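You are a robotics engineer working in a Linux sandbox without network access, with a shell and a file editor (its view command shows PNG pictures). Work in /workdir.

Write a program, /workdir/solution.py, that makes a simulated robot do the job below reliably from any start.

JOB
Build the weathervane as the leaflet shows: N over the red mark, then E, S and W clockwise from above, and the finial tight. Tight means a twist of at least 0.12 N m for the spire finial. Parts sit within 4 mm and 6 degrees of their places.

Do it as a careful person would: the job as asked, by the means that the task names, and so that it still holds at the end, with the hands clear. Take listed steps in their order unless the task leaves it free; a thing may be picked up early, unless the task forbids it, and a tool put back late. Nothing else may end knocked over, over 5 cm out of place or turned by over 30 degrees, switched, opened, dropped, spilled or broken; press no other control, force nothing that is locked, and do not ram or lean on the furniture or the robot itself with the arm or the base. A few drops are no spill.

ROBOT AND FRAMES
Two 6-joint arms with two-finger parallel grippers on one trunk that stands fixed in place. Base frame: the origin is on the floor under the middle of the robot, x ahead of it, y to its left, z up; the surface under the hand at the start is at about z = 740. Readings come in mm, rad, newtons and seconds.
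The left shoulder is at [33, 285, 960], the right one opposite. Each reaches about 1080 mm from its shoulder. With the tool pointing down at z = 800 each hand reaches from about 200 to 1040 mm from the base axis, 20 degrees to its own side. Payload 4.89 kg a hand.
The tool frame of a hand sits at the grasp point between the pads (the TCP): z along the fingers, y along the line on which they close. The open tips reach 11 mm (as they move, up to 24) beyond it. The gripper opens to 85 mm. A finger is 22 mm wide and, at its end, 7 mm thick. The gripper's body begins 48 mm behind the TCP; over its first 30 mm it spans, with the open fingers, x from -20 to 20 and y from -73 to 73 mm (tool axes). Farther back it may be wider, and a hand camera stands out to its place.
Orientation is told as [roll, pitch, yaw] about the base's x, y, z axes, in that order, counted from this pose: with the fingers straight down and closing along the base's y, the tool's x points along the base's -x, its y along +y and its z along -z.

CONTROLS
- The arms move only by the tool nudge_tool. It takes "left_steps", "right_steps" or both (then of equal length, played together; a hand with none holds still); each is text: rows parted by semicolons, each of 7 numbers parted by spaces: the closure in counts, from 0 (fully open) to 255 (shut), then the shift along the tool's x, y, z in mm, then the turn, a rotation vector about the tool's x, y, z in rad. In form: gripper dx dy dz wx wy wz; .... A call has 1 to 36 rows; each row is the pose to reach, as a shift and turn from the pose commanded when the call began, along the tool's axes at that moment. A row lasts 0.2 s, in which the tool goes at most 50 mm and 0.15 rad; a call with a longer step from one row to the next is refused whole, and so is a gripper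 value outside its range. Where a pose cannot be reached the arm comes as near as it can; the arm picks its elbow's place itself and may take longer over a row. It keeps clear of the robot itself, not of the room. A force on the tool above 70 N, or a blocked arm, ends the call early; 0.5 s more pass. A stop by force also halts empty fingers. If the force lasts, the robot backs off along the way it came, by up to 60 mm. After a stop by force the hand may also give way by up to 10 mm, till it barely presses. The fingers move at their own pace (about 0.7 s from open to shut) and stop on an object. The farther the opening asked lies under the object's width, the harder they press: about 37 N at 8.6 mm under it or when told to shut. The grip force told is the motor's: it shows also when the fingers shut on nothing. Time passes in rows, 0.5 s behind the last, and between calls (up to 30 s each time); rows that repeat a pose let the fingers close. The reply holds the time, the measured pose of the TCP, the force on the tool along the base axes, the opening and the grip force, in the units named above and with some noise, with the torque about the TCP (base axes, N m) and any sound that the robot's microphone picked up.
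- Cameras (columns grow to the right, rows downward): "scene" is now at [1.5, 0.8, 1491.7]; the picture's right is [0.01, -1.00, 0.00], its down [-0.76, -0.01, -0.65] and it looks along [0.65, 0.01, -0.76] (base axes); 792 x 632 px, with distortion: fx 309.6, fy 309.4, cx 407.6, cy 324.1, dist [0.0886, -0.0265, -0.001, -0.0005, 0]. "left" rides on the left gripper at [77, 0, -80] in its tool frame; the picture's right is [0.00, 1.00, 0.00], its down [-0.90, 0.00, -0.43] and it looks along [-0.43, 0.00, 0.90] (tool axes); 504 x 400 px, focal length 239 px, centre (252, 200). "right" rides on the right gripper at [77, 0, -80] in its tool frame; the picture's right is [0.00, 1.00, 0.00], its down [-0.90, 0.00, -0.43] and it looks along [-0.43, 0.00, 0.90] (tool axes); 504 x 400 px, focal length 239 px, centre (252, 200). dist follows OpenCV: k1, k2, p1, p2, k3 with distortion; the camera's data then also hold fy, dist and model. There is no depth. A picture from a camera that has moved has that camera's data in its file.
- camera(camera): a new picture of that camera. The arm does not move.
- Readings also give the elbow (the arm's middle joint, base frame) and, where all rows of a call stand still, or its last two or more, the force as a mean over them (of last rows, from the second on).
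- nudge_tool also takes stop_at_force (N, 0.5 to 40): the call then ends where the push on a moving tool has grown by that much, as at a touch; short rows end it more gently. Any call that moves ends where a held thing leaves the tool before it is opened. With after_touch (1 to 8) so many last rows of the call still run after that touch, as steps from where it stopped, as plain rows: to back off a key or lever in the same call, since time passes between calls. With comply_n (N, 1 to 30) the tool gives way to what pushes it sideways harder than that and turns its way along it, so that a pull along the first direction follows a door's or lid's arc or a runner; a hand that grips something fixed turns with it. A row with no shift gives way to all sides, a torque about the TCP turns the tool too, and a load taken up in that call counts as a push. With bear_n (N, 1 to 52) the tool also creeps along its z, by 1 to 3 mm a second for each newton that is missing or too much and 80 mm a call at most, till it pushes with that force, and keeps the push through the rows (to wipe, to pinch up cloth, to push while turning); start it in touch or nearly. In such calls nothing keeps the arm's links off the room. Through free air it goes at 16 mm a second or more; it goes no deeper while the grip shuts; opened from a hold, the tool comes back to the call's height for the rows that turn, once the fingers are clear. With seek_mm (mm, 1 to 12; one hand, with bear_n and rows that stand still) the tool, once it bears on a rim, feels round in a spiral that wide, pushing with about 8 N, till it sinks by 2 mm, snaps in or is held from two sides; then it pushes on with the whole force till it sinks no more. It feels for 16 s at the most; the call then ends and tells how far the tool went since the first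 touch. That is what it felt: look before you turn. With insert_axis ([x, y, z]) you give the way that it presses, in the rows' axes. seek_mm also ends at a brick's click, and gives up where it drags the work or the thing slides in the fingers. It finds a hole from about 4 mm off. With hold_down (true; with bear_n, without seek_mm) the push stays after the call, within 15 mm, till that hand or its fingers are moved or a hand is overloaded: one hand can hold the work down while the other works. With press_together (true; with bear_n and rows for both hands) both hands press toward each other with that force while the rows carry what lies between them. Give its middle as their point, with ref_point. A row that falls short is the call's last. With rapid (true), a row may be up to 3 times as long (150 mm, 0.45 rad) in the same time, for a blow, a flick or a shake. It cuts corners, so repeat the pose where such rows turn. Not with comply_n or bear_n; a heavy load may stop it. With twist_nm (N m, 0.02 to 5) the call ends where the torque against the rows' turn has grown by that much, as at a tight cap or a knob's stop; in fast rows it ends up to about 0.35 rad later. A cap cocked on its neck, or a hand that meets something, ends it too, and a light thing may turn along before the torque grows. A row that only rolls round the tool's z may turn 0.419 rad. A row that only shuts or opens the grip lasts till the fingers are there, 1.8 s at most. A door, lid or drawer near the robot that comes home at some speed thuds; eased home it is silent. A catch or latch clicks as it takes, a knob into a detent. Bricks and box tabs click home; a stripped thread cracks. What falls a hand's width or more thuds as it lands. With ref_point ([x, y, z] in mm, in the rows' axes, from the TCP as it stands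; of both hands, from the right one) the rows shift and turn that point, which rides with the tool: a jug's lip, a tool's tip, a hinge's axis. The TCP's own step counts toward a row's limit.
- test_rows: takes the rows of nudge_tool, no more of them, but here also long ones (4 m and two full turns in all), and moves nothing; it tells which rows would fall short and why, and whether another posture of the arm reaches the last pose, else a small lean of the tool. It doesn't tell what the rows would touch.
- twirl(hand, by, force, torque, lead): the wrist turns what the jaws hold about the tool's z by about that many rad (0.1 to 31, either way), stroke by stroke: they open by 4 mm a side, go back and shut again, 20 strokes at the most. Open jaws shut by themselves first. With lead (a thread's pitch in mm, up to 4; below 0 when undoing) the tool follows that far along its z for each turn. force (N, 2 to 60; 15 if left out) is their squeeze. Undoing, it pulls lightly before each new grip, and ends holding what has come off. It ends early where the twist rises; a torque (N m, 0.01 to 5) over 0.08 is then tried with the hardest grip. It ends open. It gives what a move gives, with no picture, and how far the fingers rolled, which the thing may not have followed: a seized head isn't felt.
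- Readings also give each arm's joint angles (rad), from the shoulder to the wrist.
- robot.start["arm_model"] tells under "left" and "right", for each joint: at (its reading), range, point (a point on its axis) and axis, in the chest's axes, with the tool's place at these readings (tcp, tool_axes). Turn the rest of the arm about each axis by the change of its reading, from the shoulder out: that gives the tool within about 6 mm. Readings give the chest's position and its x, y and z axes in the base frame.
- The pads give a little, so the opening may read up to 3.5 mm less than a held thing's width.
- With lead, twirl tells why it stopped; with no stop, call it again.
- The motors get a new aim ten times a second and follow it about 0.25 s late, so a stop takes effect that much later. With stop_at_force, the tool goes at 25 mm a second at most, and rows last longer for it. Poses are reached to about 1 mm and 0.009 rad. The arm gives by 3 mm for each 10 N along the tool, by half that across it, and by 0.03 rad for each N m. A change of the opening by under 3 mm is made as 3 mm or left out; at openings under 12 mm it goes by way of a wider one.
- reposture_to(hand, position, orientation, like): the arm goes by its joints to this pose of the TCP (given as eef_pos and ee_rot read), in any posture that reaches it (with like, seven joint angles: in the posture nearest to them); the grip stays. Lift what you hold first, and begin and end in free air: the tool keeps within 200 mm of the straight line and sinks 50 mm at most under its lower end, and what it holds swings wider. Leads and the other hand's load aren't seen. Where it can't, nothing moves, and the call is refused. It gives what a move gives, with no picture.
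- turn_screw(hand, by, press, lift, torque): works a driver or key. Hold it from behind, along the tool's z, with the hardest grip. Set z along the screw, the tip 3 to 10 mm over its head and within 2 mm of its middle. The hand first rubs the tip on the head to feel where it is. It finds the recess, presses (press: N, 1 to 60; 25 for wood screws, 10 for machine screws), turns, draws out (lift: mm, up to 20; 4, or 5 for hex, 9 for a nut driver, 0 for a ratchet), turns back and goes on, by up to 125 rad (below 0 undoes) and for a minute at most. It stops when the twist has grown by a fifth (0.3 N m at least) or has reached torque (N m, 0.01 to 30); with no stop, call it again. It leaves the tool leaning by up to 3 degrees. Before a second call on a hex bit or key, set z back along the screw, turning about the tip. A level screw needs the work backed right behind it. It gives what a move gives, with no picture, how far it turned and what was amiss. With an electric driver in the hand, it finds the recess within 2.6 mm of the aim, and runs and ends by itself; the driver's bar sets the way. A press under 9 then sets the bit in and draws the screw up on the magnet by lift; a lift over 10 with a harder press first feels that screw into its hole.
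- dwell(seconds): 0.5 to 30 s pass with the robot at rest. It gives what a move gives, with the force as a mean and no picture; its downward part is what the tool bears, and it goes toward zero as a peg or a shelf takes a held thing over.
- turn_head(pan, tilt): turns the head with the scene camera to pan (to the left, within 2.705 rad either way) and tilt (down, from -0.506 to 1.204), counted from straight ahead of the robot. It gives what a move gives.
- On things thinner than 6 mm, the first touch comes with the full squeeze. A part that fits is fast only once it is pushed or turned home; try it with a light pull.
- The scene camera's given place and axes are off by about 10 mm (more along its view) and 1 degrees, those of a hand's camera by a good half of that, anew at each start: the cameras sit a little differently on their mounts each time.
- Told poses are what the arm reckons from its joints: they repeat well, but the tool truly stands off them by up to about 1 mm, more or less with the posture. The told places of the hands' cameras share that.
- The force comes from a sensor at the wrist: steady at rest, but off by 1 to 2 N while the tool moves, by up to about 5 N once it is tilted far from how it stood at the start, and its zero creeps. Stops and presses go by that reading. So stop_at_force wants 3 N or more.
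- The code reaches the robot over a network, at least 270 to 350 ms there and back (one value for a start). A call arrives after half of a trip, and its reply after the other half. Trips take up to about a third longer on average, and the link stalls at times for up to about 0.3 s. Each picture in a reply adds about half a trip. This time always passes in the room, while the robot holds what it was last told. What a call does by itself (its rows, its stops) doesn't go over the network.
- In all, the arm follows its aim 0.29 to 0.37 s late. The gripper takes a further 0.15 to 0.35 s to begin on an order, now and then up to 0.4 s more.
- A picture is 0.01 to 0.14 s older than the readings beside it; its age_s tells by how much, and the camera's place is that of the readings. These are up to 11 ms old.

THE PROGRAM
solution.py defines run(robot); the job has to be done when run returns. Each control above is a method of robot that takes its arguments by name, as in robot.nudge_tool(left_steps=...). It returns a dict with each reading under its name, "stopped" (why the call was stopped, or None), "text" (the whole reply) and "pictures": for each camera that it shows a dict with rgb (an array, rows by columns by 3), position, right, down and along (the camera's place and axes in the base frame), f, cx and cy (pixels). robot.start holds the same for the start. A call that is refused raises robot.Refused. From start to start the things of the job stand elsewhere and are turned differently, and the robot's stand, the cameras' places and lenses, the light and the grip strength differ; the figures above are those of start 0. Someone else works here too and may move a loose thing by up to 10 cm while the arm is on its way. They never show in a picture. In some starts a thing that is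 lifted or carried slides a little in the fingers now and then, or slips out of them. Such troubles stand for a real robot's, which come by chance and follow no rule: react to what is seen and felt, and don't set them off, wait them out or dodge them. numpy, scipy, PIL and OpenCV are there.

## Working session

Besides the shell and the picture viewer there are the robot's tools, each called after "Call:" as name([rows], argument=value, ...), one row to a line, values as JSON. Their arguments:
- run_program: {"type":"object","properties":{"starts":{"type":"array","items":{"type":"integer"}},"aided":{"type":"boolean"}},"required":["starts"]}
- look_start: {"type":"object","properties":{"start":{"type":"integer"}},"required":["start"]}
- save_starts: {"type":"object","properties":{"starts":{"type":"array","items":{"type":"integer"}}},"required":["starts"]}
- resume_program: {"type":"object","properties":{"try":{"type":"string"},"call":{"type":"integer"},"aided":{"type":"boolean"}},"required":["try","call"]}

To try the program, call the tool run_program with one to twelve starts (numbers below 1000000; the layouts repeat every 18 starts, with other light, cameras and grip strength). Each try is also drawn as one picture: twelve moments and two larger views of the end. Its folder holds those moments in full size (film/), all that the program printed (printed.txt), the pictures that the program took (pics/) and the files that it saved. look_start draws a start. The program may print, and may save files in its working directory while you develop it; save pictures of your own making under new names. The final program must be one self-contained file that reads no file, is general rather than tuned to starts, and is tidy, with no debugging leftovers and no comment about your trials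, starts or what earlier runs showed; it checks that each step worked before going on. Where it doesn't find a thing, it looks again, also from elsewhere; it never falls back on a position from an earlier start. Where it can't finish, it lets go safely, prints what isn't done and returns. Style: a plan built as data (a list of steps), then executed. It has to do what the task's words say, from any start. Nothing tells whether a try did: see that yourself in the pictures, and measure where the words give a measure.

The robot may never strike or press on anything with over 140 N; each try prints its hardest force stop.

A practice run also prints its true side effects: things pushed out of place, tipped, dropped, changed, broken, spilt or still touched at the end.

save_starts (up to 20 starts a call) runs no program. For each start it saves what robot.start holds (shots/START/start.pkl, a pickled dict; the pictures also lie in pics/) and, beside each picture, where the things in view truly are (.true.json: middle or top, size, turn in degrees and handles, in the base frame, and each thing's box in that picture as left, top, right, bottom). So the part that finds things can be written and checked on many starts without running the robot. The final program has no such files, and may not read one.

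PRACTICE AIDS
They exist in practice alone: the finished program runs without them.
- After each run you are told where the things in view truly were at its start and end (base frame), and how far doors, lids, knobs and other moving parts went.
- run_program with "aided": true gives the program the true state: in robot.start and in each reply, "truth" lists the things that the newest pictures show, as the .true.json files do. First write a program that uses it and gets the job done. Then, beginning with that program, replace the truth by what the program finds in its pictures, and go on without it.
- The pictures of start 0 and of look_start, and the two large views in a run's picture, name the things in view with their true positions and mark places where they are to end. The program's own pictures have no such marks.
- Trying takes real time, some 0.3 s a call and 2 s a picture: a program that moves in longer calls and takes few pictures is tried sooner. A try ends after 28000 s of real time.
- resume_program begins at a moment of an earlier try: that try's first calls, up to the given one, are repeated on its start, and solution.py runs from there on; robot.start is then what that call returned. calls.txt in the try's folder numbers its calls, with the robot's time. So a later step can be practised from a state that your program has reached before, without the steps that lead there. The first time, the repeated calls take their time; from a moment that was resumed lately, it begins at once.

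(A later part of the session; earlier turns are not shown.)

View /workdir/runs/040_start151/film.png

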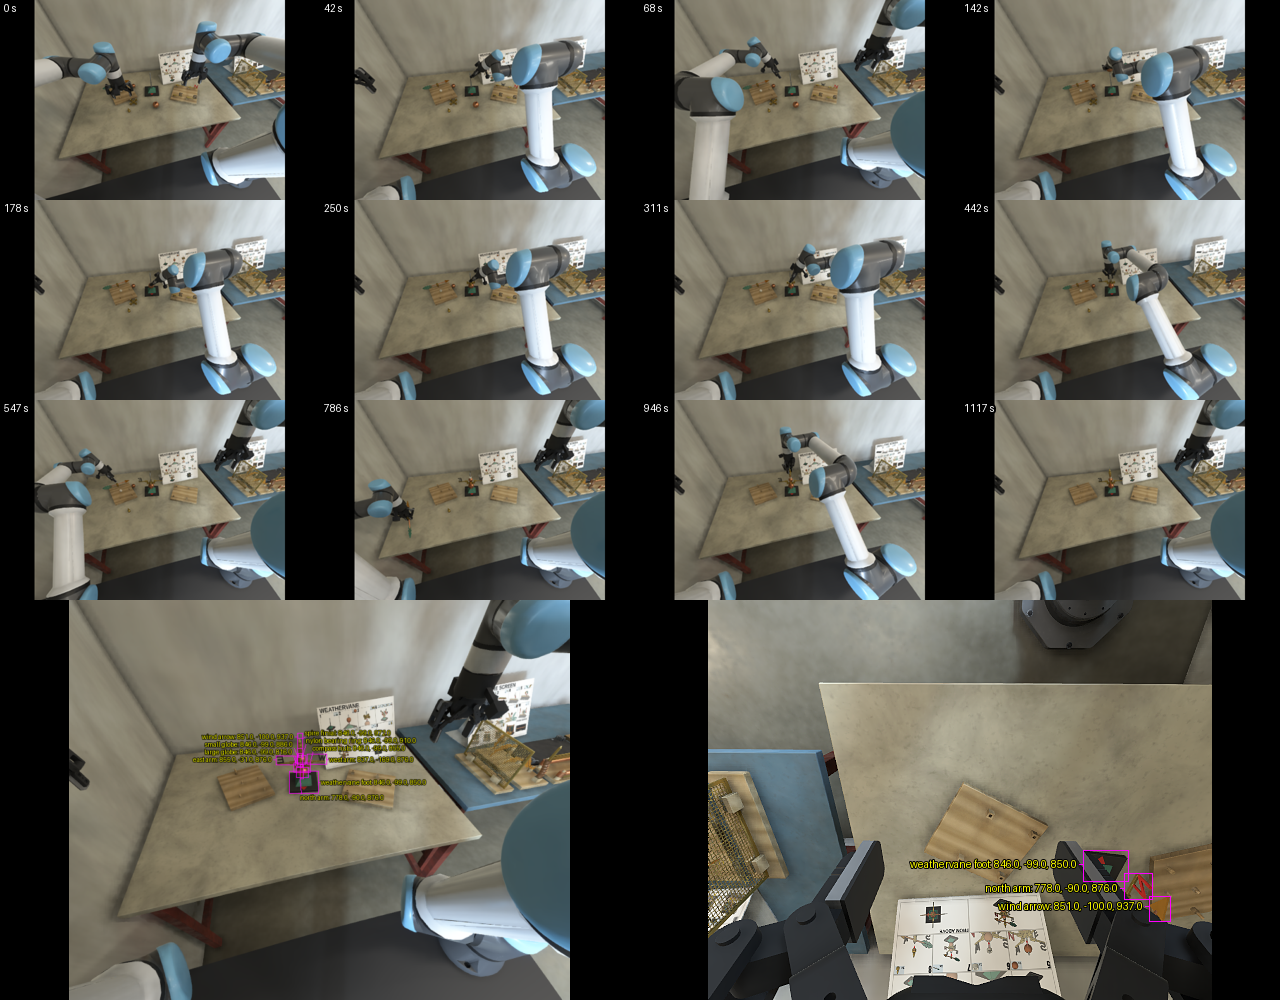

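```bash
cd /workdir/runs; ls 040_start151 040_start151/film; ls 040_start151/pics | tail -5; cat ../dev/rv.py | head -30
```

```text
040_start151:
calls.txt
film
film.png
pics
printed.txt
solution.py

040_start151/film:
00_0s.png
01_42s.png
02_68s.png
03_142s.png
04_178s.png
05_250s.png
06_311s.png
07_442s.png
08_547s.png
09_786s.png
10_946s.png
11_1117s.png
456_right.png
458_right.json
458_right.png
460_right.json
460_right.png
exec(open('/workdir/dev/c2.py').read())
def note(*a): pass
def raw(run,name,S,gap):
    """A view of a final-build run, with the calibration of a dev run S on the same start."""
    p=glob.glob(f'/workdir/runs/{run}/pics/{name}*.png')[0]; j=json.load(open(p[:-3]+'json')); hand='left' if 'left' in p else 'right'
    cam=next(S[i].camera for i in range(len(S)-1,0,-1) if S[i].p['hand']==hand)
    F=pose(np.c_[j['right'],j['down'],j['along']],j['position'])@inverse(MOUNT)
    return View(dict(j,rgb=cv2.imread(p)[:,:,::-1]),cam,F[:3,3],gap)
```

```bash
cd /workdir/runs; python -c "
import cv2,glob,numpy as np
rows=[]
for s in (151,146):
    fs=sorted(glob.glob(f'040_start{s}/pics/*.png'))[-2:]
    print(fs)
    rows.append(np.hstack([cv2.resize(cv2.imread(f),(756,600),interpolation=cv2.INTER_CUBIC) for f in fs]))
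cv2.imwrite('/tmp/a.png',np.vstack(rows))"; grep -n -i "thud\|sound\|heard" 040_start146/calls.txt | head; head -5 040_start146/calls.txt | cut -c1-200
```

```text
['040_start151/pics/458_right.png', '040_start151/pics/460_right.png']
['040_start146/pics/552_left.png', '040_start146/pics/554_left.png']
1 2.6 s nudge_tool
2 4.6 s nudge_tool
3 4.9 s camera
4 7.7 s nudge_tool
5 8.0 s camera
```

View /tmp/a.png

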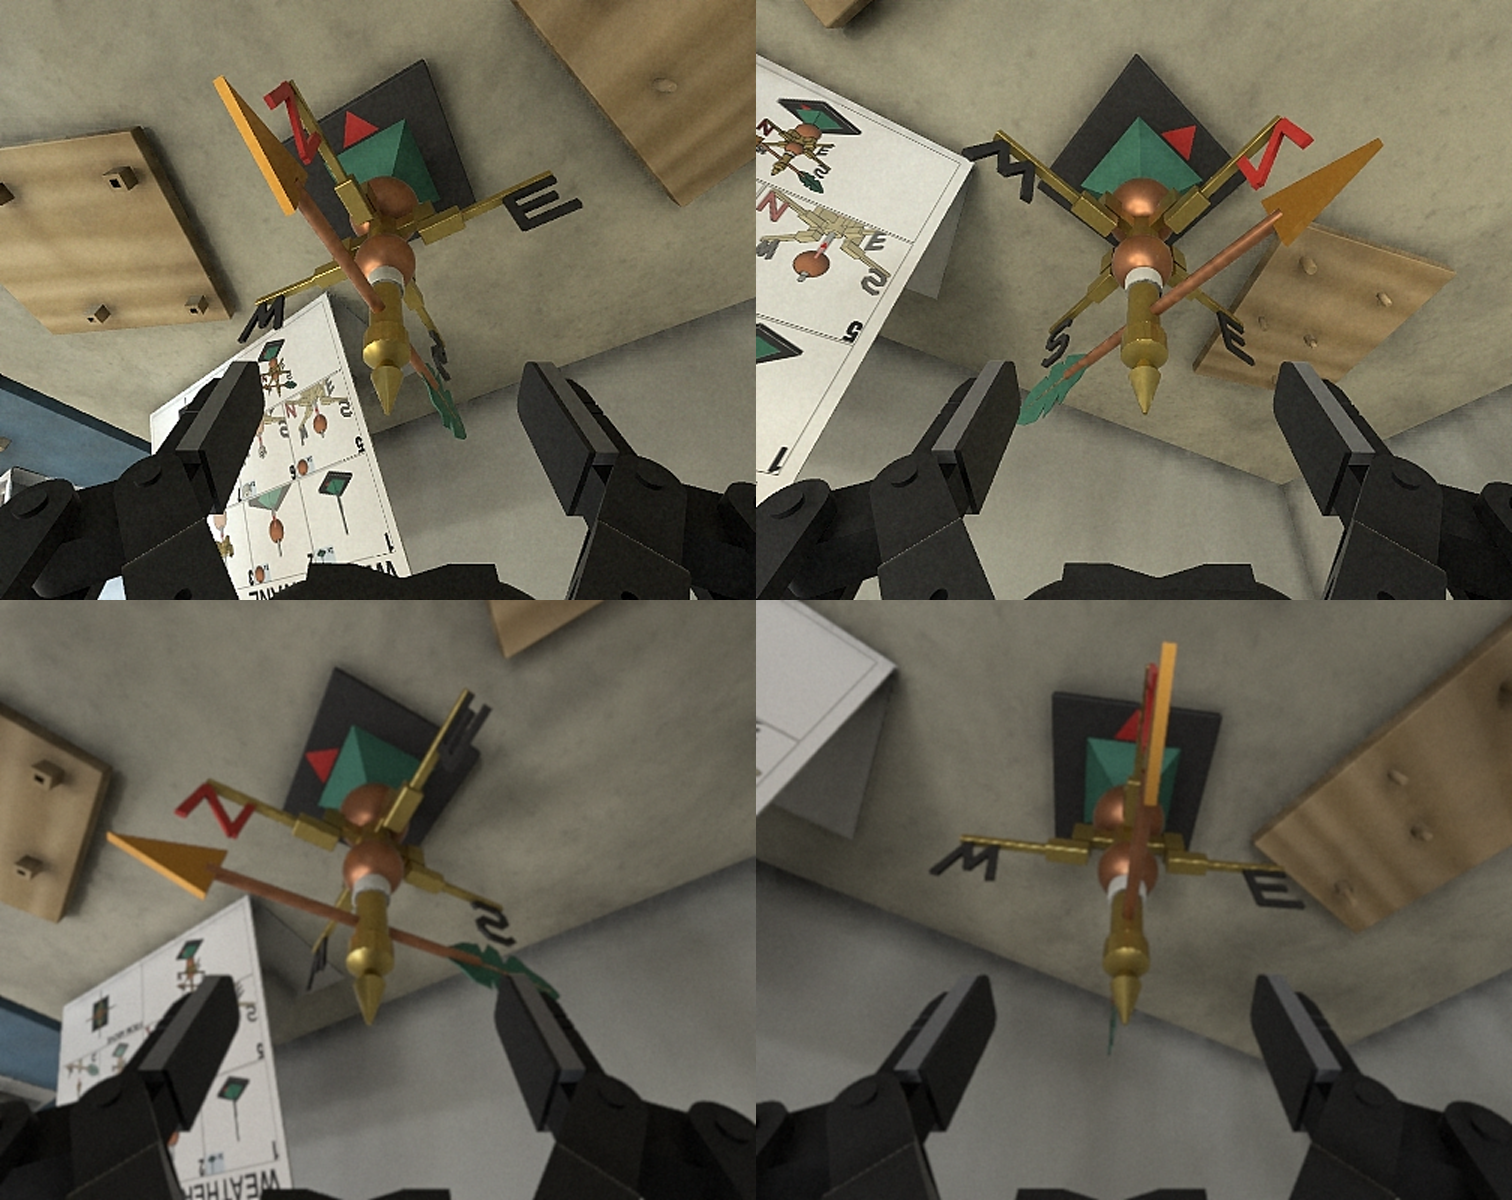

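Call:
run_program(starts=[132,156,157,158,159,160,162,1003,2024,31415,77777,500009])

```text
start 132: the program ran to its end; ended at 1025 s after 369 calls; force stops 0; side effects: none; picture: runs/041_start132/film.png
truly, at the start (base frame, mm): weathervane foot middle [829.0, -1.0, 850.0], turned -110.0 degrees; large globe middle [890.0, 277.0, 767.0], turned -123.0 degrees; compass hub middle [577.0, 34.0, 753.0], turned -128.0 degrees; small globe middle [749.0, 167.0, 776.0], turned -175.0 degrees; nylon bearing ring middle [722.0, 231.0, 774.0], turned -93.0 degrees; wind arrow middle [808.0, 237.0, 793.0], turned -93.0 degrees; north arm middle [735.0, -301.0, 789.0], turned -80.0 degrees; east arm middle [566.0, -203.0, 789.0], turned -80.0 degrees; south arm middle [587.0, -326.0, 789.0], turned -80.0 degrees; west arm middle [714.0, -179.0, 789.0], turned -80.0 degrees; spire finial middle [487.0, 82.0, 762.0], turned 12.0 degrees; globe board middle [712.0, 224.0, 766.0], turned -93.0 degrees; letter board middle [650.0, -247.0, 758.0], turned -80.0 degrees
truly, at the end (base frame, mm): weathervane foot middle [829.0, -2.0, 850.0], turned -110.0 degrees; large globe middle [829.0, -2.0, 816.0], turned -118.0 degrees; compass hub middle [829.0, -2.0, 855.0], turned -110.0 degrees; small globe middle [829.0, -1.0, 886.0], turned 106.0 degrees; nylon bearing ring middle [829.0, -2.0, 910.0], turned -121.0 degrees; wind arrow middle [831.0, 3.0, 937.0], turned -110.0 degrees; north arm middle [805.0, -67.0, 876.0], turned -110.0 degrees; east arm middle [765.0, 22.0, 876.0], turned 160.0 degrees; south arm middle [853.0, 63.0, 876.0], turned 70.0 degrees; west arm middle [895.0, -26.0, 876.0], turned -20.0 degrees; spire finial middle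 [829.0, -2.0, 972.0], turned 10.0 degrees
The weathervane is built and its finial is tight.

start 156: the program ran to its end; ended at 1020 s after 374 calls; force stops 0; side effects: none; picture: runs/041_start156/film.png
truly, at the start (base frame, mm): weathervane foot middle [689.0, 57.0, 850.0], turned 8.0 degrees; large globe middle [441.0, -24.0, 766.0], turned -150.0 degrees; compass hub middle [415.0, 266.0, 753.0], turned -139.0 degrees; small globe middle [497.0, 486.0, 776.0], turned 45.0 degrees; nylon bearing ring middle [592.0, 402.0, 774.0], turned -96.0 degrees; wind arrow middle [677.0, 404.0, 793.0], turned -96.0 degrees; north arm middle [728.0, -261.0, 789.0], turned -80.0 degrees; east arm middle [559.0, -163.0, 789.0], turned -80.0 degrees; south arm middle [581.0, -287.0, 789.0], turned -80.0 degrees; west arm middle [707.0, -139.0, 789.0], turned -80.0 degrees; spire finial middle [571.0, 236.0, 762.0], turned -119.0 degrees; letter board middle [643.0, -208.0, 758.0], turned -80.0 degrees; weathervane leaflet middle [912.0, -206.0, 873.0], turned -97.0 degrees; globe board middle [581.0, 396.0, 766.0], turned -96.0 degrees
truly, at the end (base frame, mm): weathervane foot middle [689.0, 57.0, 850.0], turned 8.0 degrees; large globe middle [689.0, 57.0, 816.0], turned -116.0 degrees; compass hub middle [689.0, 57.0, 855.0], turned -174.0 degrees; small globe middle [688.0, 57.0, 886.0], turned 39.0 degrees; nylon bearing ring middle [689.0, 57.0, 910.0], turned -130.0 degrees; wind arrow middle [683.0, 56.0, 937.0], turned 8.0 degrees; north arm middle [758.0, 64.0, 876.0], turned 6.0 degrees; east arm middle [696.0, -12.0, 876.0], turned -84.0 degrees; south arm middle [620.0, 49.0, 876.0], turned -174.0 degrees; west arm middle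 [681.0, 127.0, 876.0], turned 96.0 degrees; spire finial middle [689.0, 57.0, 972.0], turned -130.0 degrees
The weathervane is built and its finial is tight.

start 157: the program ran to its end; ended at 1032 s after 372 calls; force stops 0; side effects: none; picture: runs/041_start157/film.png
truly, at the start (base frame, mm): weathervane foot middle [462.0, -49.0, 850.0], turned 2.0 degrees; large globe middle [783.0, -76.0, 766.0], turned 71.0 degrees; compass hub middle [743.0, 90.0, 767.0], turned -107.0 degrees; small globe middle [669.0, -17.0, 758.0], turned -88.0 degrees; nylon bearing ring middle [770.0, 211.0, 774.0], turned -106.0 degrees; wind arrow middle [855.0, 198.0, 793.0], turned -106.0 degrees; north arm middle [712.0, -450.0, 789.0], turned -93.0 degrees; east arm middle [568.0, -317.0, 789.0], turned -93.0 degrees; south arm middle [562.0, -442.0, 789.0], turned -93.0 degrees; west arm middle [718.0, -326.0, 789.0], turned -93.0 degrees; spire finial middle [578.0, -122.0, 762.0], turned -89.0 degrees; letter board middle [640.0, -379.0, 758.0], turned -93.0 degrees; globe board middle [758.0, 207.0, 766.0], turned -106.0 degrees; weathervane leaflet middle [909.0, -384.0, 873.0], turned -96.0 degrees
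truly, at the end (base frame, mm): weathervane foot middle [463.0, -49.0, 850.0], turned 2.0 degrees; large globe middle [463.0, -49.0, 816.0], turned 78.0 degrees; compass hub middle [463.0, -49.0, 855.0], turned -179.0 degrees; small globe middle [463.0, -49.0, 886.0], turned -131.0 degrees; nylon bearing ring middle [463.0, -49.0, 910.0], turned -153.0 degrees; wind arrow middle [457.0, -49.0, 937.0], turned 2.0 degrees; north arm middle [532.0, -48.0, 876.0], turned 1.0 degrees; east arm middle [464.0, -118.0, 876.0], turned -89.0 degrees; south arm middle [393.0, -50.0, 876.0], turned -179.0 degrees; west arm middle [461.0, 22.0, 876.0], turned 91.0 degrees; spire finial middle [463.0, -49.0, 972.0], turned -129.0 degrees
The weathervane is built and its finial is tight.

start 158: the program ran to its end; ended at 1040 s after 388 calls; force stops 0; side effects: none; picture: runs/041_start158/film.png
truly, at the start (base frame, mm): weathervane foot middle [718.0, -81.0, 850.0], turned -75.0 degrees; large globe middle [571.0, -48.0, 766.0], turned 56.0 degrees; compass hub middle [569.0, 345.0, 765.0], turned 10.0 degrees; small globe middle [920.0, 180.0, 758.0], turned 157.0 degrees; nylon bearing ring middle [721.0, 278.0, 774.0], turned -71.0 degrees; wind arrow middle [798.0, 316.0, 793.0], turned -71.0 degrees; north arm middle [713.0, -366.0, 789.0], turned -56.0 degrees; east arm middle [518.0, -345.0, 789.0], turned -56.0 degrees; south arm middle [588.0, -449.0, 789.0], turned -56.0 degrees; west arm middle [644.0, -263.0, 789.0], turned -56.0 degrees; spire finial middle [665.0, 94.0, 762.0], turned -47.0 degrees; letter board middle [613.0, -352.0, 758.0], turned -56.0 degrees; globe board middle [714.0, 268.0, 766.0], turned -71.0 degrees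; weathervane leaflet middle [983.0, -389.0, 873.0], turned -90.0 degrees
truly, at the end (base frame, mm): weathervane foot middle [718.0, -81.0, 850.0], turned -75.0 degrees; large globe middle [718.0, -80.0, 816.0], turned 50.0 degrees; compass hub middle [718.0, -81.0, 855.0], turned -166.0 degrees; small globe middle [718.0, -80.0, 886.0], turned 117.0 degrees; nylon bearing ring middle [718.0, -81.0, 910.0], turned -105.0 degrees; wind arrow middle [716.0, -76.0, 937.0], turned -75.0 degrees; north arm middle [735.0, -148.0, 876.0], turned -76.0 degrees; east arm middle [651.0, -97.0, 876.0], turned -166.0 degrees; south arm middle [701.0, -13.0, 876.0], turned 104.0 degrees; west arm middle [786.0, -64.0, 876.0], turned 14.0 degrees; spire finial middle [718.0, -81.0, 972.0], turned -42.0 degrees
The weathervane is built and its finial is tight.

start 159: the program ran to its end; ended at 1057 s after 385 calls; force stops 0; side effects: none; picture: runs/041_start159/film.png
truly, at the start (base frame, mm): weathervane foot middle [655.0, 97.0, 850.0], turned 180.0 degrees; large globe middle [518.0, 42.0, 766.0], turned -14.0 degrees; compass hub middle [590.0, 350.0, 753.0], turned -118.0 degrees; small globe middle [751.0, -47.0, 758.0], turned -142.0 degrees; nylon bearing ring middle [772.0, 338.0, 774.0], turned -102.0 degrees; wind arrow middle [857.0, 330.0, 793.0], turned -102.0 degrees; north arm middle [775.0, -362.0, 789.0], turned -106.0 degrees; east arm middle [665.0, -200.0, 789.0], turned -106.0 degrees; south arm middle [630.0, -320.0, 789.0], turned -106.0 degrees; west arm middle [809.0, -243.0, 789.0], turned -106.0 degrees; spire finial middle [647.0, -41.0, 762.0], turned 56.0 degrees; letter board middle [721.0, -276.0, 758.0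], turned -106.0 degrees; globe board middle [760.0, 333.0, 766.0], turned -102.0 degrees
truly, at the end (base frame, mm): weathervane foot middle [655.0, 97.0, 850.0], turned 180.0 degrees; large globe middle [655.0, 97.0, 816.0], turned 15.0 degrees; compass hub middle [655.0, 97.0, 855.0], turned -90.0 degrees; small globe middle [655.0, 97.0, 886.0], turned -136.0 degrees; nylon bearing ring middle [655.0, 97.0, 910.0], turned -136.0 degrees; wind arrow middle [660.0, 97.0, 937.0], turned 180.0 degrees; north arm middle [585.0, 98.0, 876.0], turned 180.0 degrees; east arm middle [655.0, 166.0, 876.0], turned 90.0 degrees; south arm middle [724.0, 97.0, 876.0], turned 0.0 degrees; west arm middle [654.0, 27.0, 876.0], turned -90.0 degrees; spire finial middle [655.0, 97.0, 972.0], turned -25.0 degrees
The weathervane is built and its finial is tight.

start 160: the program ran to its end; ended at 1376 s after 534 calls; force stops 0; side effects: none; picture: runs/041_start160/film.png
truly, at the start (base frame, mm): weathervane foot middle [552.0, 130.0, 850.0], turned -44.0 degrees; large globe middle [961.0, 156.0, 766.0], turned -167.0 degrees; compass hub middle [689.0, 358.0, 771.0], turned -130.0 degrees; small globe middle [704.0, 82.0, 758.0], turned 80.0 degrees; nylon bearing ring middle [810.0, 387.0, 774.0], turned -84.0 degrees; wind arrow middle [893.0, 406.0, 793.0], turned -84.0 degrees; north arm middle [848.0, -198.0, 789.0], turned -87.0 degrees; east arm middle [693.0, -79.0, 789.0], turned -87.0 degrees; south arm middle [698.0, -205.0, 789.0], turned -87.0 degrees; west arm middle [843.0, -74.0, 789.0], turned -87.0 degrees; spire finial middle [684.0, -369.0, 762.0], turned 49.0 degrees; letter board middle [770.0, -134.0, 758.0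], turned -87.0 degrees; globe board middle [801.0, 379.0, 766.0], turned -84.0 degrees
truly, at the end (base frame, mm): weathervane foot middle [552.0, 130.0, 850.0], turned -44.0 degrees; large globe middle [552.0, 130.0, 816.0], turned 178.0 degrees; compass hub middle [552.0, 130.0, 855.0], turned -44.0 degrees; small globe middle [552.0, 130.0, 886.0], turned -176.0 degrees; nylon bearing ring middle [552.0, 130.0, 910.0], turned -97.0 degrees; wind arrow middle [548.0, 133.0, 937.0], turned -44.0 degrees; north arm middle [602.0, 82.0, 876.0], turned -44.0 degrees; east arm middle [504.0, 81.0, 876.0], turned -134.0 degrees; south arm middle [503.0, 178.0, 876.0], turned 136.0 degrees; west arm middle [601.0, 180.0, 876.0], turned 46.0 degrees; spire finial middle [552.0, 130.0, 972.0], turned 70.0 degrees
Fitting the N: the part left the fingers
Fitting the N: the N could not be gripped
Fitting the N: the N could not be gripped
Fitting the N: the N could not be gripped
Fitting the E: the part left the fingers
Fitting the finial: the part left the fingers
Fitting the finial: the right arm was stopped on its way: stopped in row 2 (right hand): the held thing left the tool; the commanded pose is now the measured one
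The weathervane is built and its finial is tight.

start 162: the program ran to its end; ended at 1090 s after 395 calls; force stops 0; side effects: none; picture: runs/041_start162/film.png
truly, at the start (base frame, mm): weathervane foot middle [608.0, -29.0, 850.0], turned -50.0 degrees; large globe middle [814.0, 239.0, 766.0], turned -82.0 degrees; compass hub middle [504.0, 379.0, 761.0], turned 37.0 degrees; small globe middle [457.0, 152.0, 776.0], turned 139.0 degrees; nylon bearing ring middle [577.0, 242.0, 774.0], turned -95.0 degrees; wind arrow middle [663.0, 245.0, 793.0], turned -95.0 degrees; north arm middle [569.0, -443.0, 789.0], turned -108.0 degrees; east arm middle [465.0, -277.0, 789.0], turned -108.0 degrees; south arm middle [426.0, -397.0, 789.0], turned -108.0 degrees; west arm middle [607.0, -325.0, 789.0], turned -108.0 degrees; spire finial middle [744.0, -50.0, 762.0], turned -118.0 degrees; weathervane leaflet middle [797.0, -421.0, 873.0], turned -90.0 degrees; globe board middle [567.0, 235.0, 766.0], turned -95.0 degrees; letter board middle [519.0, -356.0, 758.0], turned -108.0 degrees
truly, at the end (base frame, mm): weathervane foot middle [608.0, -29.0, 850.0], turned -50.0 degrees; large globe middle [609.0, -29.0, 816.0], turned -70.0 degrees; compass hub middle [608.0, -29.0, 855.0], turned -140.0 degrees; small globe middle [608.0, -29.0, 886.0], turned 109.0 degrees; nylon bearing ring middle [608.0, -30.0, 910.0], turned -94.0 degrees; wind arrow middle [605.0, -25.0, 937.0], turned -49.0 degrees; north arm middle [653.0, -82.0, 876.0], turned -50.0 degrees; east arm middle [556.0, -74.0, 876.0], turned -140.0 degrees; south arm middle [564.0, 23.0, 876.0], turned 130.0 degrees; west arm middle [662.0, 16.0, 876.0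], turned 40.0 degrees; spire finial middle [608.0, -29.0, 972.0], turned 1.0 degrees; letter board middle [519.0, -356.0, 758.0], turned -108.0 degrees
The weathervane is built and its finial is tight.

start 1003: the program ran to its end; ended at 1141 s after 393 calls; force stops 0; side effects: none; picture: runs/041_start1003/film.png
truly, at the start (base frame, mm): weathervane foot middle [462.0, -49.0, 850.0], turned 2.0 degrees; large globe middle [783.0, -76.0, 766.0], turned 71.0 degrees; compass hub middle [743.0, 90.0, 767.0], turned -107.0 degrees; small globe middle [669.0, -17.0, 758.0], turned -88.0 degrees; nylon bearing ring middle [770.0, 211.0, 774.0], turned -106.0 degrees; wind arrow middle [855.0, 197.0, 793.0], turned -106.0 degrees; north arm middle [712.0, -450.0, 789.0], turned -93.0 degrees; east arm middle [568.0, -317.0, 789.0], turned -93.0 degrees; south arm middle [562.0, -442.0, 789.0], turned -93.0 degrees; west arm middle [718.0, -326.0, 789.0], turned -93.0 degrees; spire finial middle [578.0, -123.0, 762.0], turned -89.0 degrees; letter board middle [640.0, -379.0, 758.0], turned -93.0 degrees; globe board middle [759.0, 206.0, 766.0], turned -106.0 degrees; weathervane leaflet middle [909.0, -385.0, 873.0], turned -96.0 degrees
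truly, at the end (base frame, mm): weathervane foot middle [462.0, -49.0, 850.0], turned 2.0 degrees; large globe middle [463.0, -49.0, 816.0], turned 91.0 degrees; compass hub middle [463.0, -49.0, 855.0], turned -179.0 degrees; small globe middle [463.0, -49.0, 886.0], turned -125.0 degrees; nylon bearing ring middle [463.0, -49.0, 910.0], turned -160.0 degrees; wind arrow middle [457.0, -49.0, 937.0], turned 2.0 degrees; north arm middle [532.0, -47.0, 876.0], turned 1.0 degrees; east arm middle [464.0, -118.0, 876.0], turned -89.0 degrees; south arm middle [393.0, -51.0, 876.0], turned -179.0 degrees; west arm middle [461.0, 21.0, 876.0], turned 91.0 degrees; spire finial middle [462.0, -49.0, 972.0], turned -131.0 degrees
Fitting the large globe: the large globe is not where it was
The weathervane is built and its finial is tight.

start 2024: the program ran to its end; ended at 1052 s after 394 calls; force stops 0; side effects: none; picture: runs/041_start2024/film.png
truly, at the start (base frame, mm): weathervane foot middle [689.0, -16.0, 850.0], turned 85.0 degrees; large globe middle [478.0, -58.0, 766.0], turned -111.0 degrees; compass hub middle [671.0, 429.0, 765.0], turned 137.0 degrees; small globe middle [689.0, 182.0, 758.0], turned -51.0 degrees; nylon bearing ring middle [670.0, 317.0, 774.0], turned -97.0 degrees; wind arrow middle [755.0, 317.0, 793.0], turned -97.0 degrees; north arm middle [698.0, -360.0, 789.0], turned -89.0 degrees; east arm middle [545.0, -238.0, 789.0], turned -89.0 degrees; south arm middle [548.0, -364.0, 789.0], turned -89.0 degrees; west arm middle [695.0, -236.0, 789.0], turned -89.0 degrees; spire finial middle [538.0, 79.0, 762.0], turned -46.0 degrees; globe board middle [659.0, 311.0, 766.0], turned -97.0 degrees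; letter board middle [621.0, -295.0, 758.0], turned -89.0 degrees; weathervane leaflet middle [894.0, -353.0, 873.0], turned -86.0 degrees
truly, at the end (base frame, mm): weathervane foot middle [689.0, -16.0, 850.0], turned 85.0 degrees; large globe middle [690.0, -16.0, 816.0], turned -123.0 degrees; compass hub middle [689.0, -16.0, 855.0], turned 83.0 degrees; small globe middle [690.0, -16.0, 886.0], turned -2.0 degrees; nylon bearing ring middle [690.0, -16.0, 910.0], turned -146.0 degrees; wind arrow middle [689.0, -21.0, 937.0], turned 86.0 degrees; north arm middle [697.0, 53.0, 876.0], turned 83.0 degrees; east arm middle [757.0, -24.0, 876.0], turned -7.0 degrees; south arm middle [681.0, -85.0, 876.0], turned -97.0 degrees; west arm middle [619.0, -8.0, 876.0], turned 173.0 degrees; spire finial middle [689.0, -16.0, 972.0], turned -33.0 degrees
The weathervane is built and its finial is tight.

start 31415: the program ran to its end; ended at 1058 s after 397 calls; force stops 0; side effects: none; picture: runs/041_start31415/film.png
truly, at the start (base frame, mm): weathervane foot middle [469.0, 27.0, 850.0], turned 13.0 degrees; large globe middle [802.0, 355.0, 766.0], turned 96.0 degrees; compass hub middle [750.0, 62.0, 753.0], turned 136.0 degrees; small globe middle [640.0, 63.0, 758.0], turned -95.0 degrees; nylon bearing ring middle [605.0, 308.0, 774.0], turned -88.0 degrees; wind arrow middle [689.0, 322.0, 793.0], turned -88.0 degrees; north arm middle [636.0, -362.0, 789.0], turned -79.0 degrees; east arm middle [465.0, -267.0, 789.0], turned -79.0 degrees; south arm middle [489.0, -390.0, 789.0], turned -79.0 degrees; west arm middle [613.0, -240.0, 789.0], turned -79.0 degrees; spire finial middle [665.0, -14.0, 762.0], turned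 160.0 degrees; letter board middle [550.0, -310.0, 758.0], turned -79.0 degrees; weathervane leaflet middle [900.0, -260.0, 873.0], turned -102.0 degrees; globe board middle [595.0, 300.0, 766.0], turned -88.0 degrees
truly, at the end (base frame, mm): weathervane foot middle [469.0, 27.0, 850.0], turned 13.0 degrees; large globe middle [469.0, 27.0, 816.0], turned -22.0 degrees; compass hub middle [469.0, 27.0, 855.0], turned 103.0 degrees; small globe middle [470.0, 27.0, 886.0], turned -32.0 degrees; nylon bearing ring middle [470.0, 27.0, 910.0], turned -110.0 degrees; wind arrow middle [464.0, 26.0, 937.0], turned 13.0 degrees; north arm middle [537.0, 42.0, 876.0], turned 13.0 degrees; east arm middle [485.0, -40.0, 876.0], turned -77.0 degrees; south arm middle [402.0, 12.0, 876.0], turned -167.0 degrees; west arm middle [454.0, 96.0, 876.0], turned 103.0 degrees; spire finial middle [469.0, 27.0, 972.0], turned 171.0 degrees
The weathervane is built and its finial is tight.

start 77777: the program ran to its end; ended at 1004 s after 362 calls; force stops 0; side effects: none; picture: runs/041_start77777/film.png
truly, at the start (base frame, mm): weathervane foot middle [846.0, 30.0, 850.0], turned 97.0 degrees; large globe middle [738.0, 336.0, 784.0], turned 118.0 degrees; compass hub middle [476.0, 77.0, 753.0], turned -162.0 degrees; small globe middle [650.0, 367.0, 758.0], turned 47.0 degrees; nylon bearing ring middle [776.0, 282.0, 774.0], turned -73.0 degrees; wind arrow middle [855.0, 316.0, 793.0], turned -73.0 degrees; north arm middle [681.0, -238.0, 789.0], turned -57.0 degrees; east arm middle [487.0, -215.0, 789.0], turned -57.0 degrees; south arm middle [555.0, -320.0, 789.0], turned -57.0 degrees; west arm middle [613.0, -134.0, 789.0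], turned -57.0 degrees; spire finial middle [574.0, 37.0, 762.0], turned -92.0 degrees; letter board middle [581.0, -223.0, 758.0], turned -57.0 degrees; globe board middle [769.0, 272.0, 766.0], turned -73.0 degrees; weathervane leaflet middle [875.0, -368.0, 873.0], turned -87.0 degrees
truly, at the end (base frame, mm): weathervane foot middle [846.0, 30.0, 850.0], turned 97.0 degrees; large globe middle [846.0, 29.0, 816.0], turned 107.0 degrees; compass hub middle [846.0, 30.0, 855.0], turned -85.0 degrees; small globe middle [846.0, 29.0, 886.0], turned 86.0 degrees; nylon bearing ring middle [846.0, 30.0, 910.0], turned -96.0 degrees; wind arrow middle [847.0, 24.0, 937.0], turned 97.0 degrees; north arm middle [840.0, 99.0, 876.0], turned 95.0 degrees; east arm middle [914.0, 36.0, 876.0], turned 5.0 degrees; south arm middle [852.0, -39.0, 876.0], turned -85.0 degrees; west arm middle [776.0, 24.0, 876.0], turned -175.0 degrees; spire finial middle [846.0, 30.0, 972.0], turned -97.0 degrees
The weathervane is built and its finial is tight.

start 500009: the program ran to its end; ended at 1014 s after 361 calls; force stops 0; side effects: none; picture: runs/041_start500009/film.png
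truly, at the start (base frame, mm): weathervane foot middle [469.0, 27.0, 850.0], turned 13.0 degrees; large globe middle [802.0, 355.0, 766.0], turned 96.0 degrees; compass hub middle [750.0, 62.0, 753.0], turned 136.0 degrees; small globe middle [640.0, 63.0, 758.0], turned -95.0 degrees; nylon bearing ring middle [605.0, 308.0, 774.0], turned -88.0 degrees; wind arrow middle [689.0, 322.0, 793.0], turned -88.0 degrees; north arm middle [636.0, -362.0, 789.0], turned -79.0 degrees; east arm middle [465.0, -267.0, 789.0], turned -79.0 degrees; south arm middle [489.0, -390.0, 789.0], turned -79.0 degrees; west arm middle [613.0, -240.0, 789.0], turned -79.0 degrees; spire finial middle [665.0, -14.0, 762.0], turned 160.0 degrees; globe board middle [595.0, 300.0, 766.0], turned -88.0 degrees; weathervane leaflet middle [900.0, -260.0, 873.0], turned -102.0 degrees; letter board middle [550.0, -310.0, 758.0], turned -79.0 degrees
truly, at the end (base frame, mm): weathervane foot middle [469.0, 27.0, 850.0], turned 13.0 degrees; large globe middle [470.0, 27.0, 816.0], turned -30.0 degrees; compass hub middle [469.0, 27.0, 855.0], turned 103.0 degrees; small globe middle [470.0, 27.0, 886.0], turned -31.0 degrees; nylon bearing ring middle [470.0, 27.0, 910.0], turned -105.0 degrees; wind arrow middle [464.0, 26.0, 937.0], turned 14.0 degrees; north arm middle [537.0, 43.0, 876.0], turned 13.0 degrees; east arm middle [485.0, -40.0, 876.0], turned -77.0 degrees; south arm middle [402.0, 12.0, 876.0], turned -167.0 degrees; west arm middle [453.0, 96.0, 876.0], turned 103.0 degrees; spire finial middle [469.0, 27.0, 972.0], turned 169.0 degrees
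The weathervane is built and its finial is tight.
```

```bash
cd /workdir/runs/041_start160; cat ../../dev/pp.py; wc -l calls.txt; awk 'NR>=130 && NR<=290' calls.txt | awk '{printf "%s:%s:%s ", $1,$2,substr($4,1,3)}'; echo; ls pics/*.png | sed 's/pics\///; s/.png//' | tr '\n' ' '
```

```text
import sys,glob,os,cv2,numpy as np
r=glob.glob('/workdir/runs/*_start'+sys.argv[1])[-1]; a,b=int(sys.argv[2]),int(sys.argv[3]); sc=float(sys.argv[4]) if len(sys.argv)>4 else .5
ps=[p for p in sorted(glob.glob(r+'/pics/*.png')) if a<=int(os.path.basename(p).split('_')[0])<=b]
ims=[]
for p in ps:
    im=cv2.resize(cv2.imread(p)[::-1,::-1],None,fx=sc,fy=sc,interpolation=cv2.INTER_AREA); cv2.putText(im,os.path.basename(p)[:-4],(4,14),0,.45,(0,255,255),1); ims.append(im)
c=int(1280//ims[0].shape[1])
while len(ims)%c: ims.append(ims[0]*0)
cv2.imwrite('/tmp/a.png',np.vstack([np.hstack(ims[i:i+c]) for i in range(0,len(ims),c)]))
534 calls.txt
130:298.3:cam 131:301.0:nud 132:301.3:cam 133:303.9:nud 134:304.1:cam 135:314.5:nud 136:317.9:nud 137:322.2:nud 138:322.6:cam 139:326.8:nud 140:327.1:cam 141:336.5:nud 142:340.3:nud 143:340.6:cam 144:342.2:dwe 145:345.6:nud 146:347.1:nud 147:348.9:nud 148:352.2:nud 149:355.6:nud 150:355.9:cam 151:358.7:nud 152:359.0:cam 153:361.5:nud 154:361.8:cam 155:365.3:nud 156:367.4:nud 157:367.7:cam 158:370.4:nud 159:370.7:cam 160:373.2:nud 161:373.6:cam 162:377.2:nud 163:380.6:nud 164:385.8:nud 165:386.1:cam 166:390.9:nud 167:391.2:cam 168:400.2:nud 169:404.2:nud 170:404.5:cam 171:406.1:dwe 172:409.4:nud 173:410.9:nud 174:412.5:nud 175:415.8:nud 176:419.3:nud 177:419.6:cam 178:422.3:nud 179:422.6:cam 180:425.1:nud 181:425.5:cam 182:429.1:nud 183:431.0:nud 184:431.4:cam 185:434.1:nud 186:434.4:cam 187:436.9:nud 188:437.2:cam 189:440.9:nud 190:444.3:nud 191:448.5:nud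 192:448.9:cam 193:452.9:nud 194:453.1:cam 195:463.1:nud 196:467.2:nud 197:467.5:cam 198:469.0:dwe 199:472.3:nud 200:473.9:nud 201:475.4:nud 202:478.8:nud 203:482.2:nud 204:482.5:cam 205:485.2:nud 206:485.6:cam 207:488.1:nud 208:488.4:cam 209:491.9:nud 210:493.9:nud 211:494.2:cam 212:496.9:nud 213:497.2:cam 214:499.7:nud 215:500.0:cam 216:513.6:nud 217:517.0:nud 218:520.8:nud 219:521.1:cam 220:525.1:nud 221:525.4:cam 222:527.7:nud 223:529.3:nud 224:529.6:cam 225:531.2:dwe 226:534.5:nud 227:536.1:nud 228:537.4:nud 229:540.3:nud 230:541.7:dwe 231:542.0:cam 232:545.1:nud 233:545.4:cam 234:547.9:nud 235:549.4:nud 236:550.7:dwe 237:554.4:nud 238:555.7:dwe 239:557.7:nud 240:560.8:nud 241:562.9:nud 242:567.8:nud 243:568.2:cam 244:572.6:nud 245:573.0:cam 246:574.5:nud 247:578.5:nud 248:583.4:nud 249:583.7:cam 250:587.8:nud 251:588.1:cam 252:590.8:nud 253:592.4:nud 254:592.7:cam 255:594.2:dwe 256:597.6:nud 257:599.1:nud 258:600.4:nud 259:602.4:nud 260:607.4:nud 261:608.8:nud 262:609.1:cam 263:611.8:nud 264:612.1:cam 265:614.6:nud 266:615.0:cam 267:618.5:nud 268:620.5:nud 269:620.8:cam 270:623.5:nud 271:623.9:cam 272:626.4:nud 273:626.7:cam 274:640.1:nud 275:643.5:nud 276:648.1:nud 277:648.5:cam 278:652.4:nud 279:652.8:cam 280:655.1:nud 281:656.7:nud 282:657.0:cam 283:658.6:dwe 284:661.9:nud 285:663.5:nud 286:664.8:nud 287:667.8:nud 288:669.1:dwe 289:669.4:cam 290:672.6:nud 
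000_left 000_right 000_scene 003_right 006_right 008_right 012_left 014_left 017_left 021_right 024_right 026_right 029_right 031_right 034_right 038_left 041_left 043_left 046_left 048_left 051_left 055_left 058_left 062_left 070_left 073_left 090_left 093_left 096_left 099_left 103_left 112_left 114_left 127_left 129_left 134_right 136_right 139_right 147_right 150_right 153_right 155_right 158_left 160_left 162_left 167_right 169_right 173_right 181_right 183_right 185_right 188_left 190_left 192_left 197_right 199_right 203_right 210_right 213_right 215_right 218_left 220_left 222_left 227_right 229_right 232_right 240_right 242_right 244_right 247_left 249_left 252_left 256_right 259_right 262_right 269_right 271_right 282_right 284_right 288_left 291_left 294_left 302_left 304_left 307_left 310_right 312_right 314_right 319_left 321_left 324_left 331_left 333_left 344_left 346_left 350_right 352_right 355_right 363_right 366_right 377_right 379_right 382_right 384_right 387_right 394_right 397_right 409_right 411_right 416_left 419_left 423_left 430_left 432_left 445_left 447_left 450_left 452_left 456_left 463_left 465_left 476_left 478_left 482_left 484_left 487_left 494_left 496_left 498_right 501_left 513_left 515_left 519_right 521_right 524_right 534_right 536_right 539_right 542_left 544_left 546_left 550_right 552_right 555_right 562_right 564_right 582_right 584_right 586_right 588_right 
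```

View /workdir/runs/041_start160/film.png

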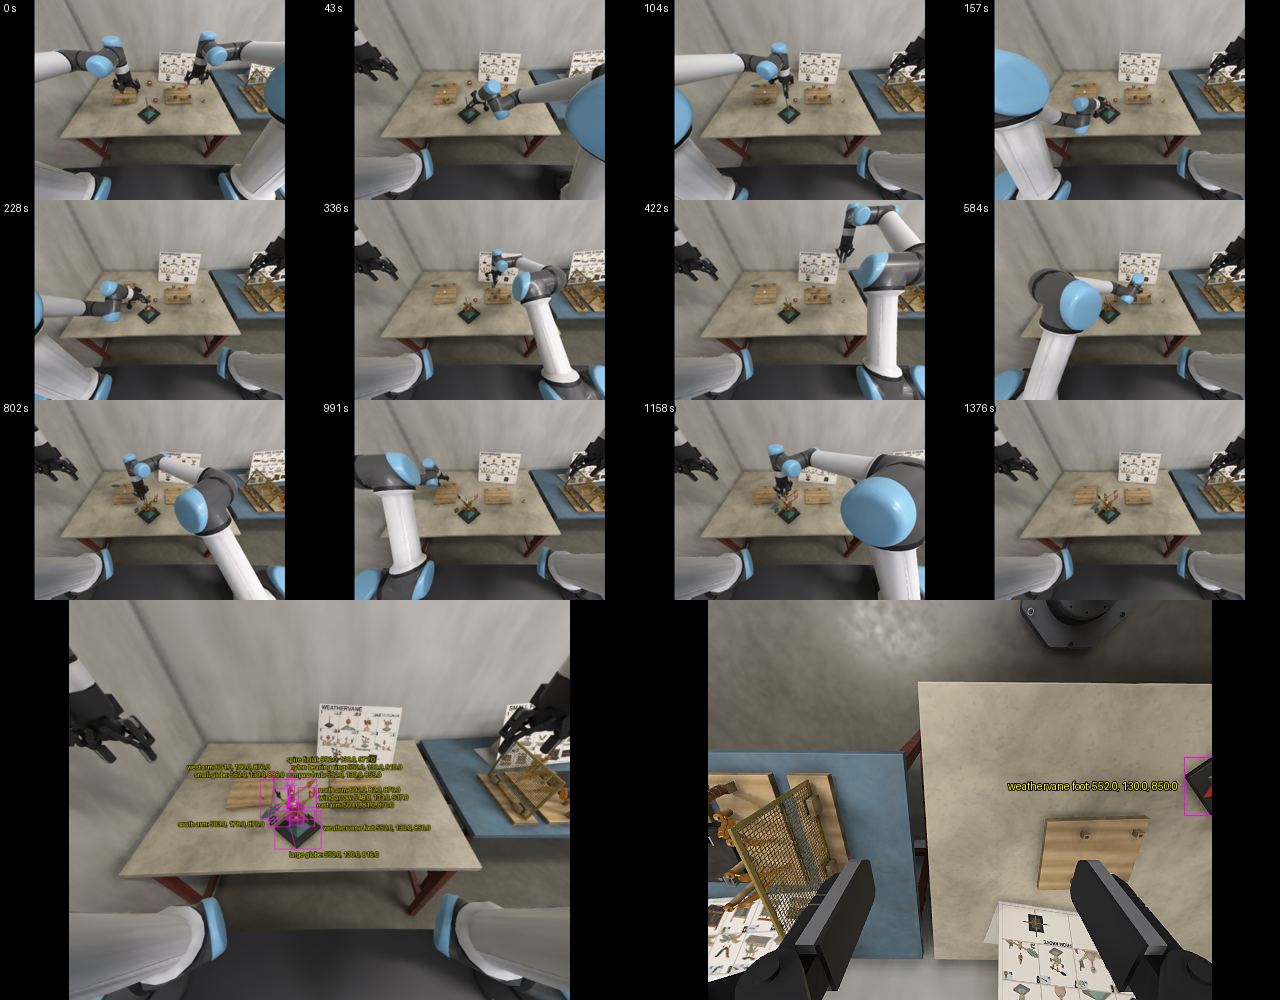

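```bash
cd /workdir/runs/041_start160; python -c "
import cv2,numpy as np
ns=['134_right','136_right','139_right','167_right','169_right','173_right','197_right','199_right','203_right','227_right','229_right','232_right','256_right','259_right','262_right']
ims=[]
for n in ns:
    im=cv2.imread(f'pics/{n}.png')[::-1,::-1].copy(); cv2.putText(im,n,(4,14),0,.5,(0,255,255),1); ims.append(im)
cv2.imwrite('/tmp/a.png',np.vstack([np.hstack(ims[i:i+3]) for i in range(0,15,3)]))"
```

```text
(no output)
```

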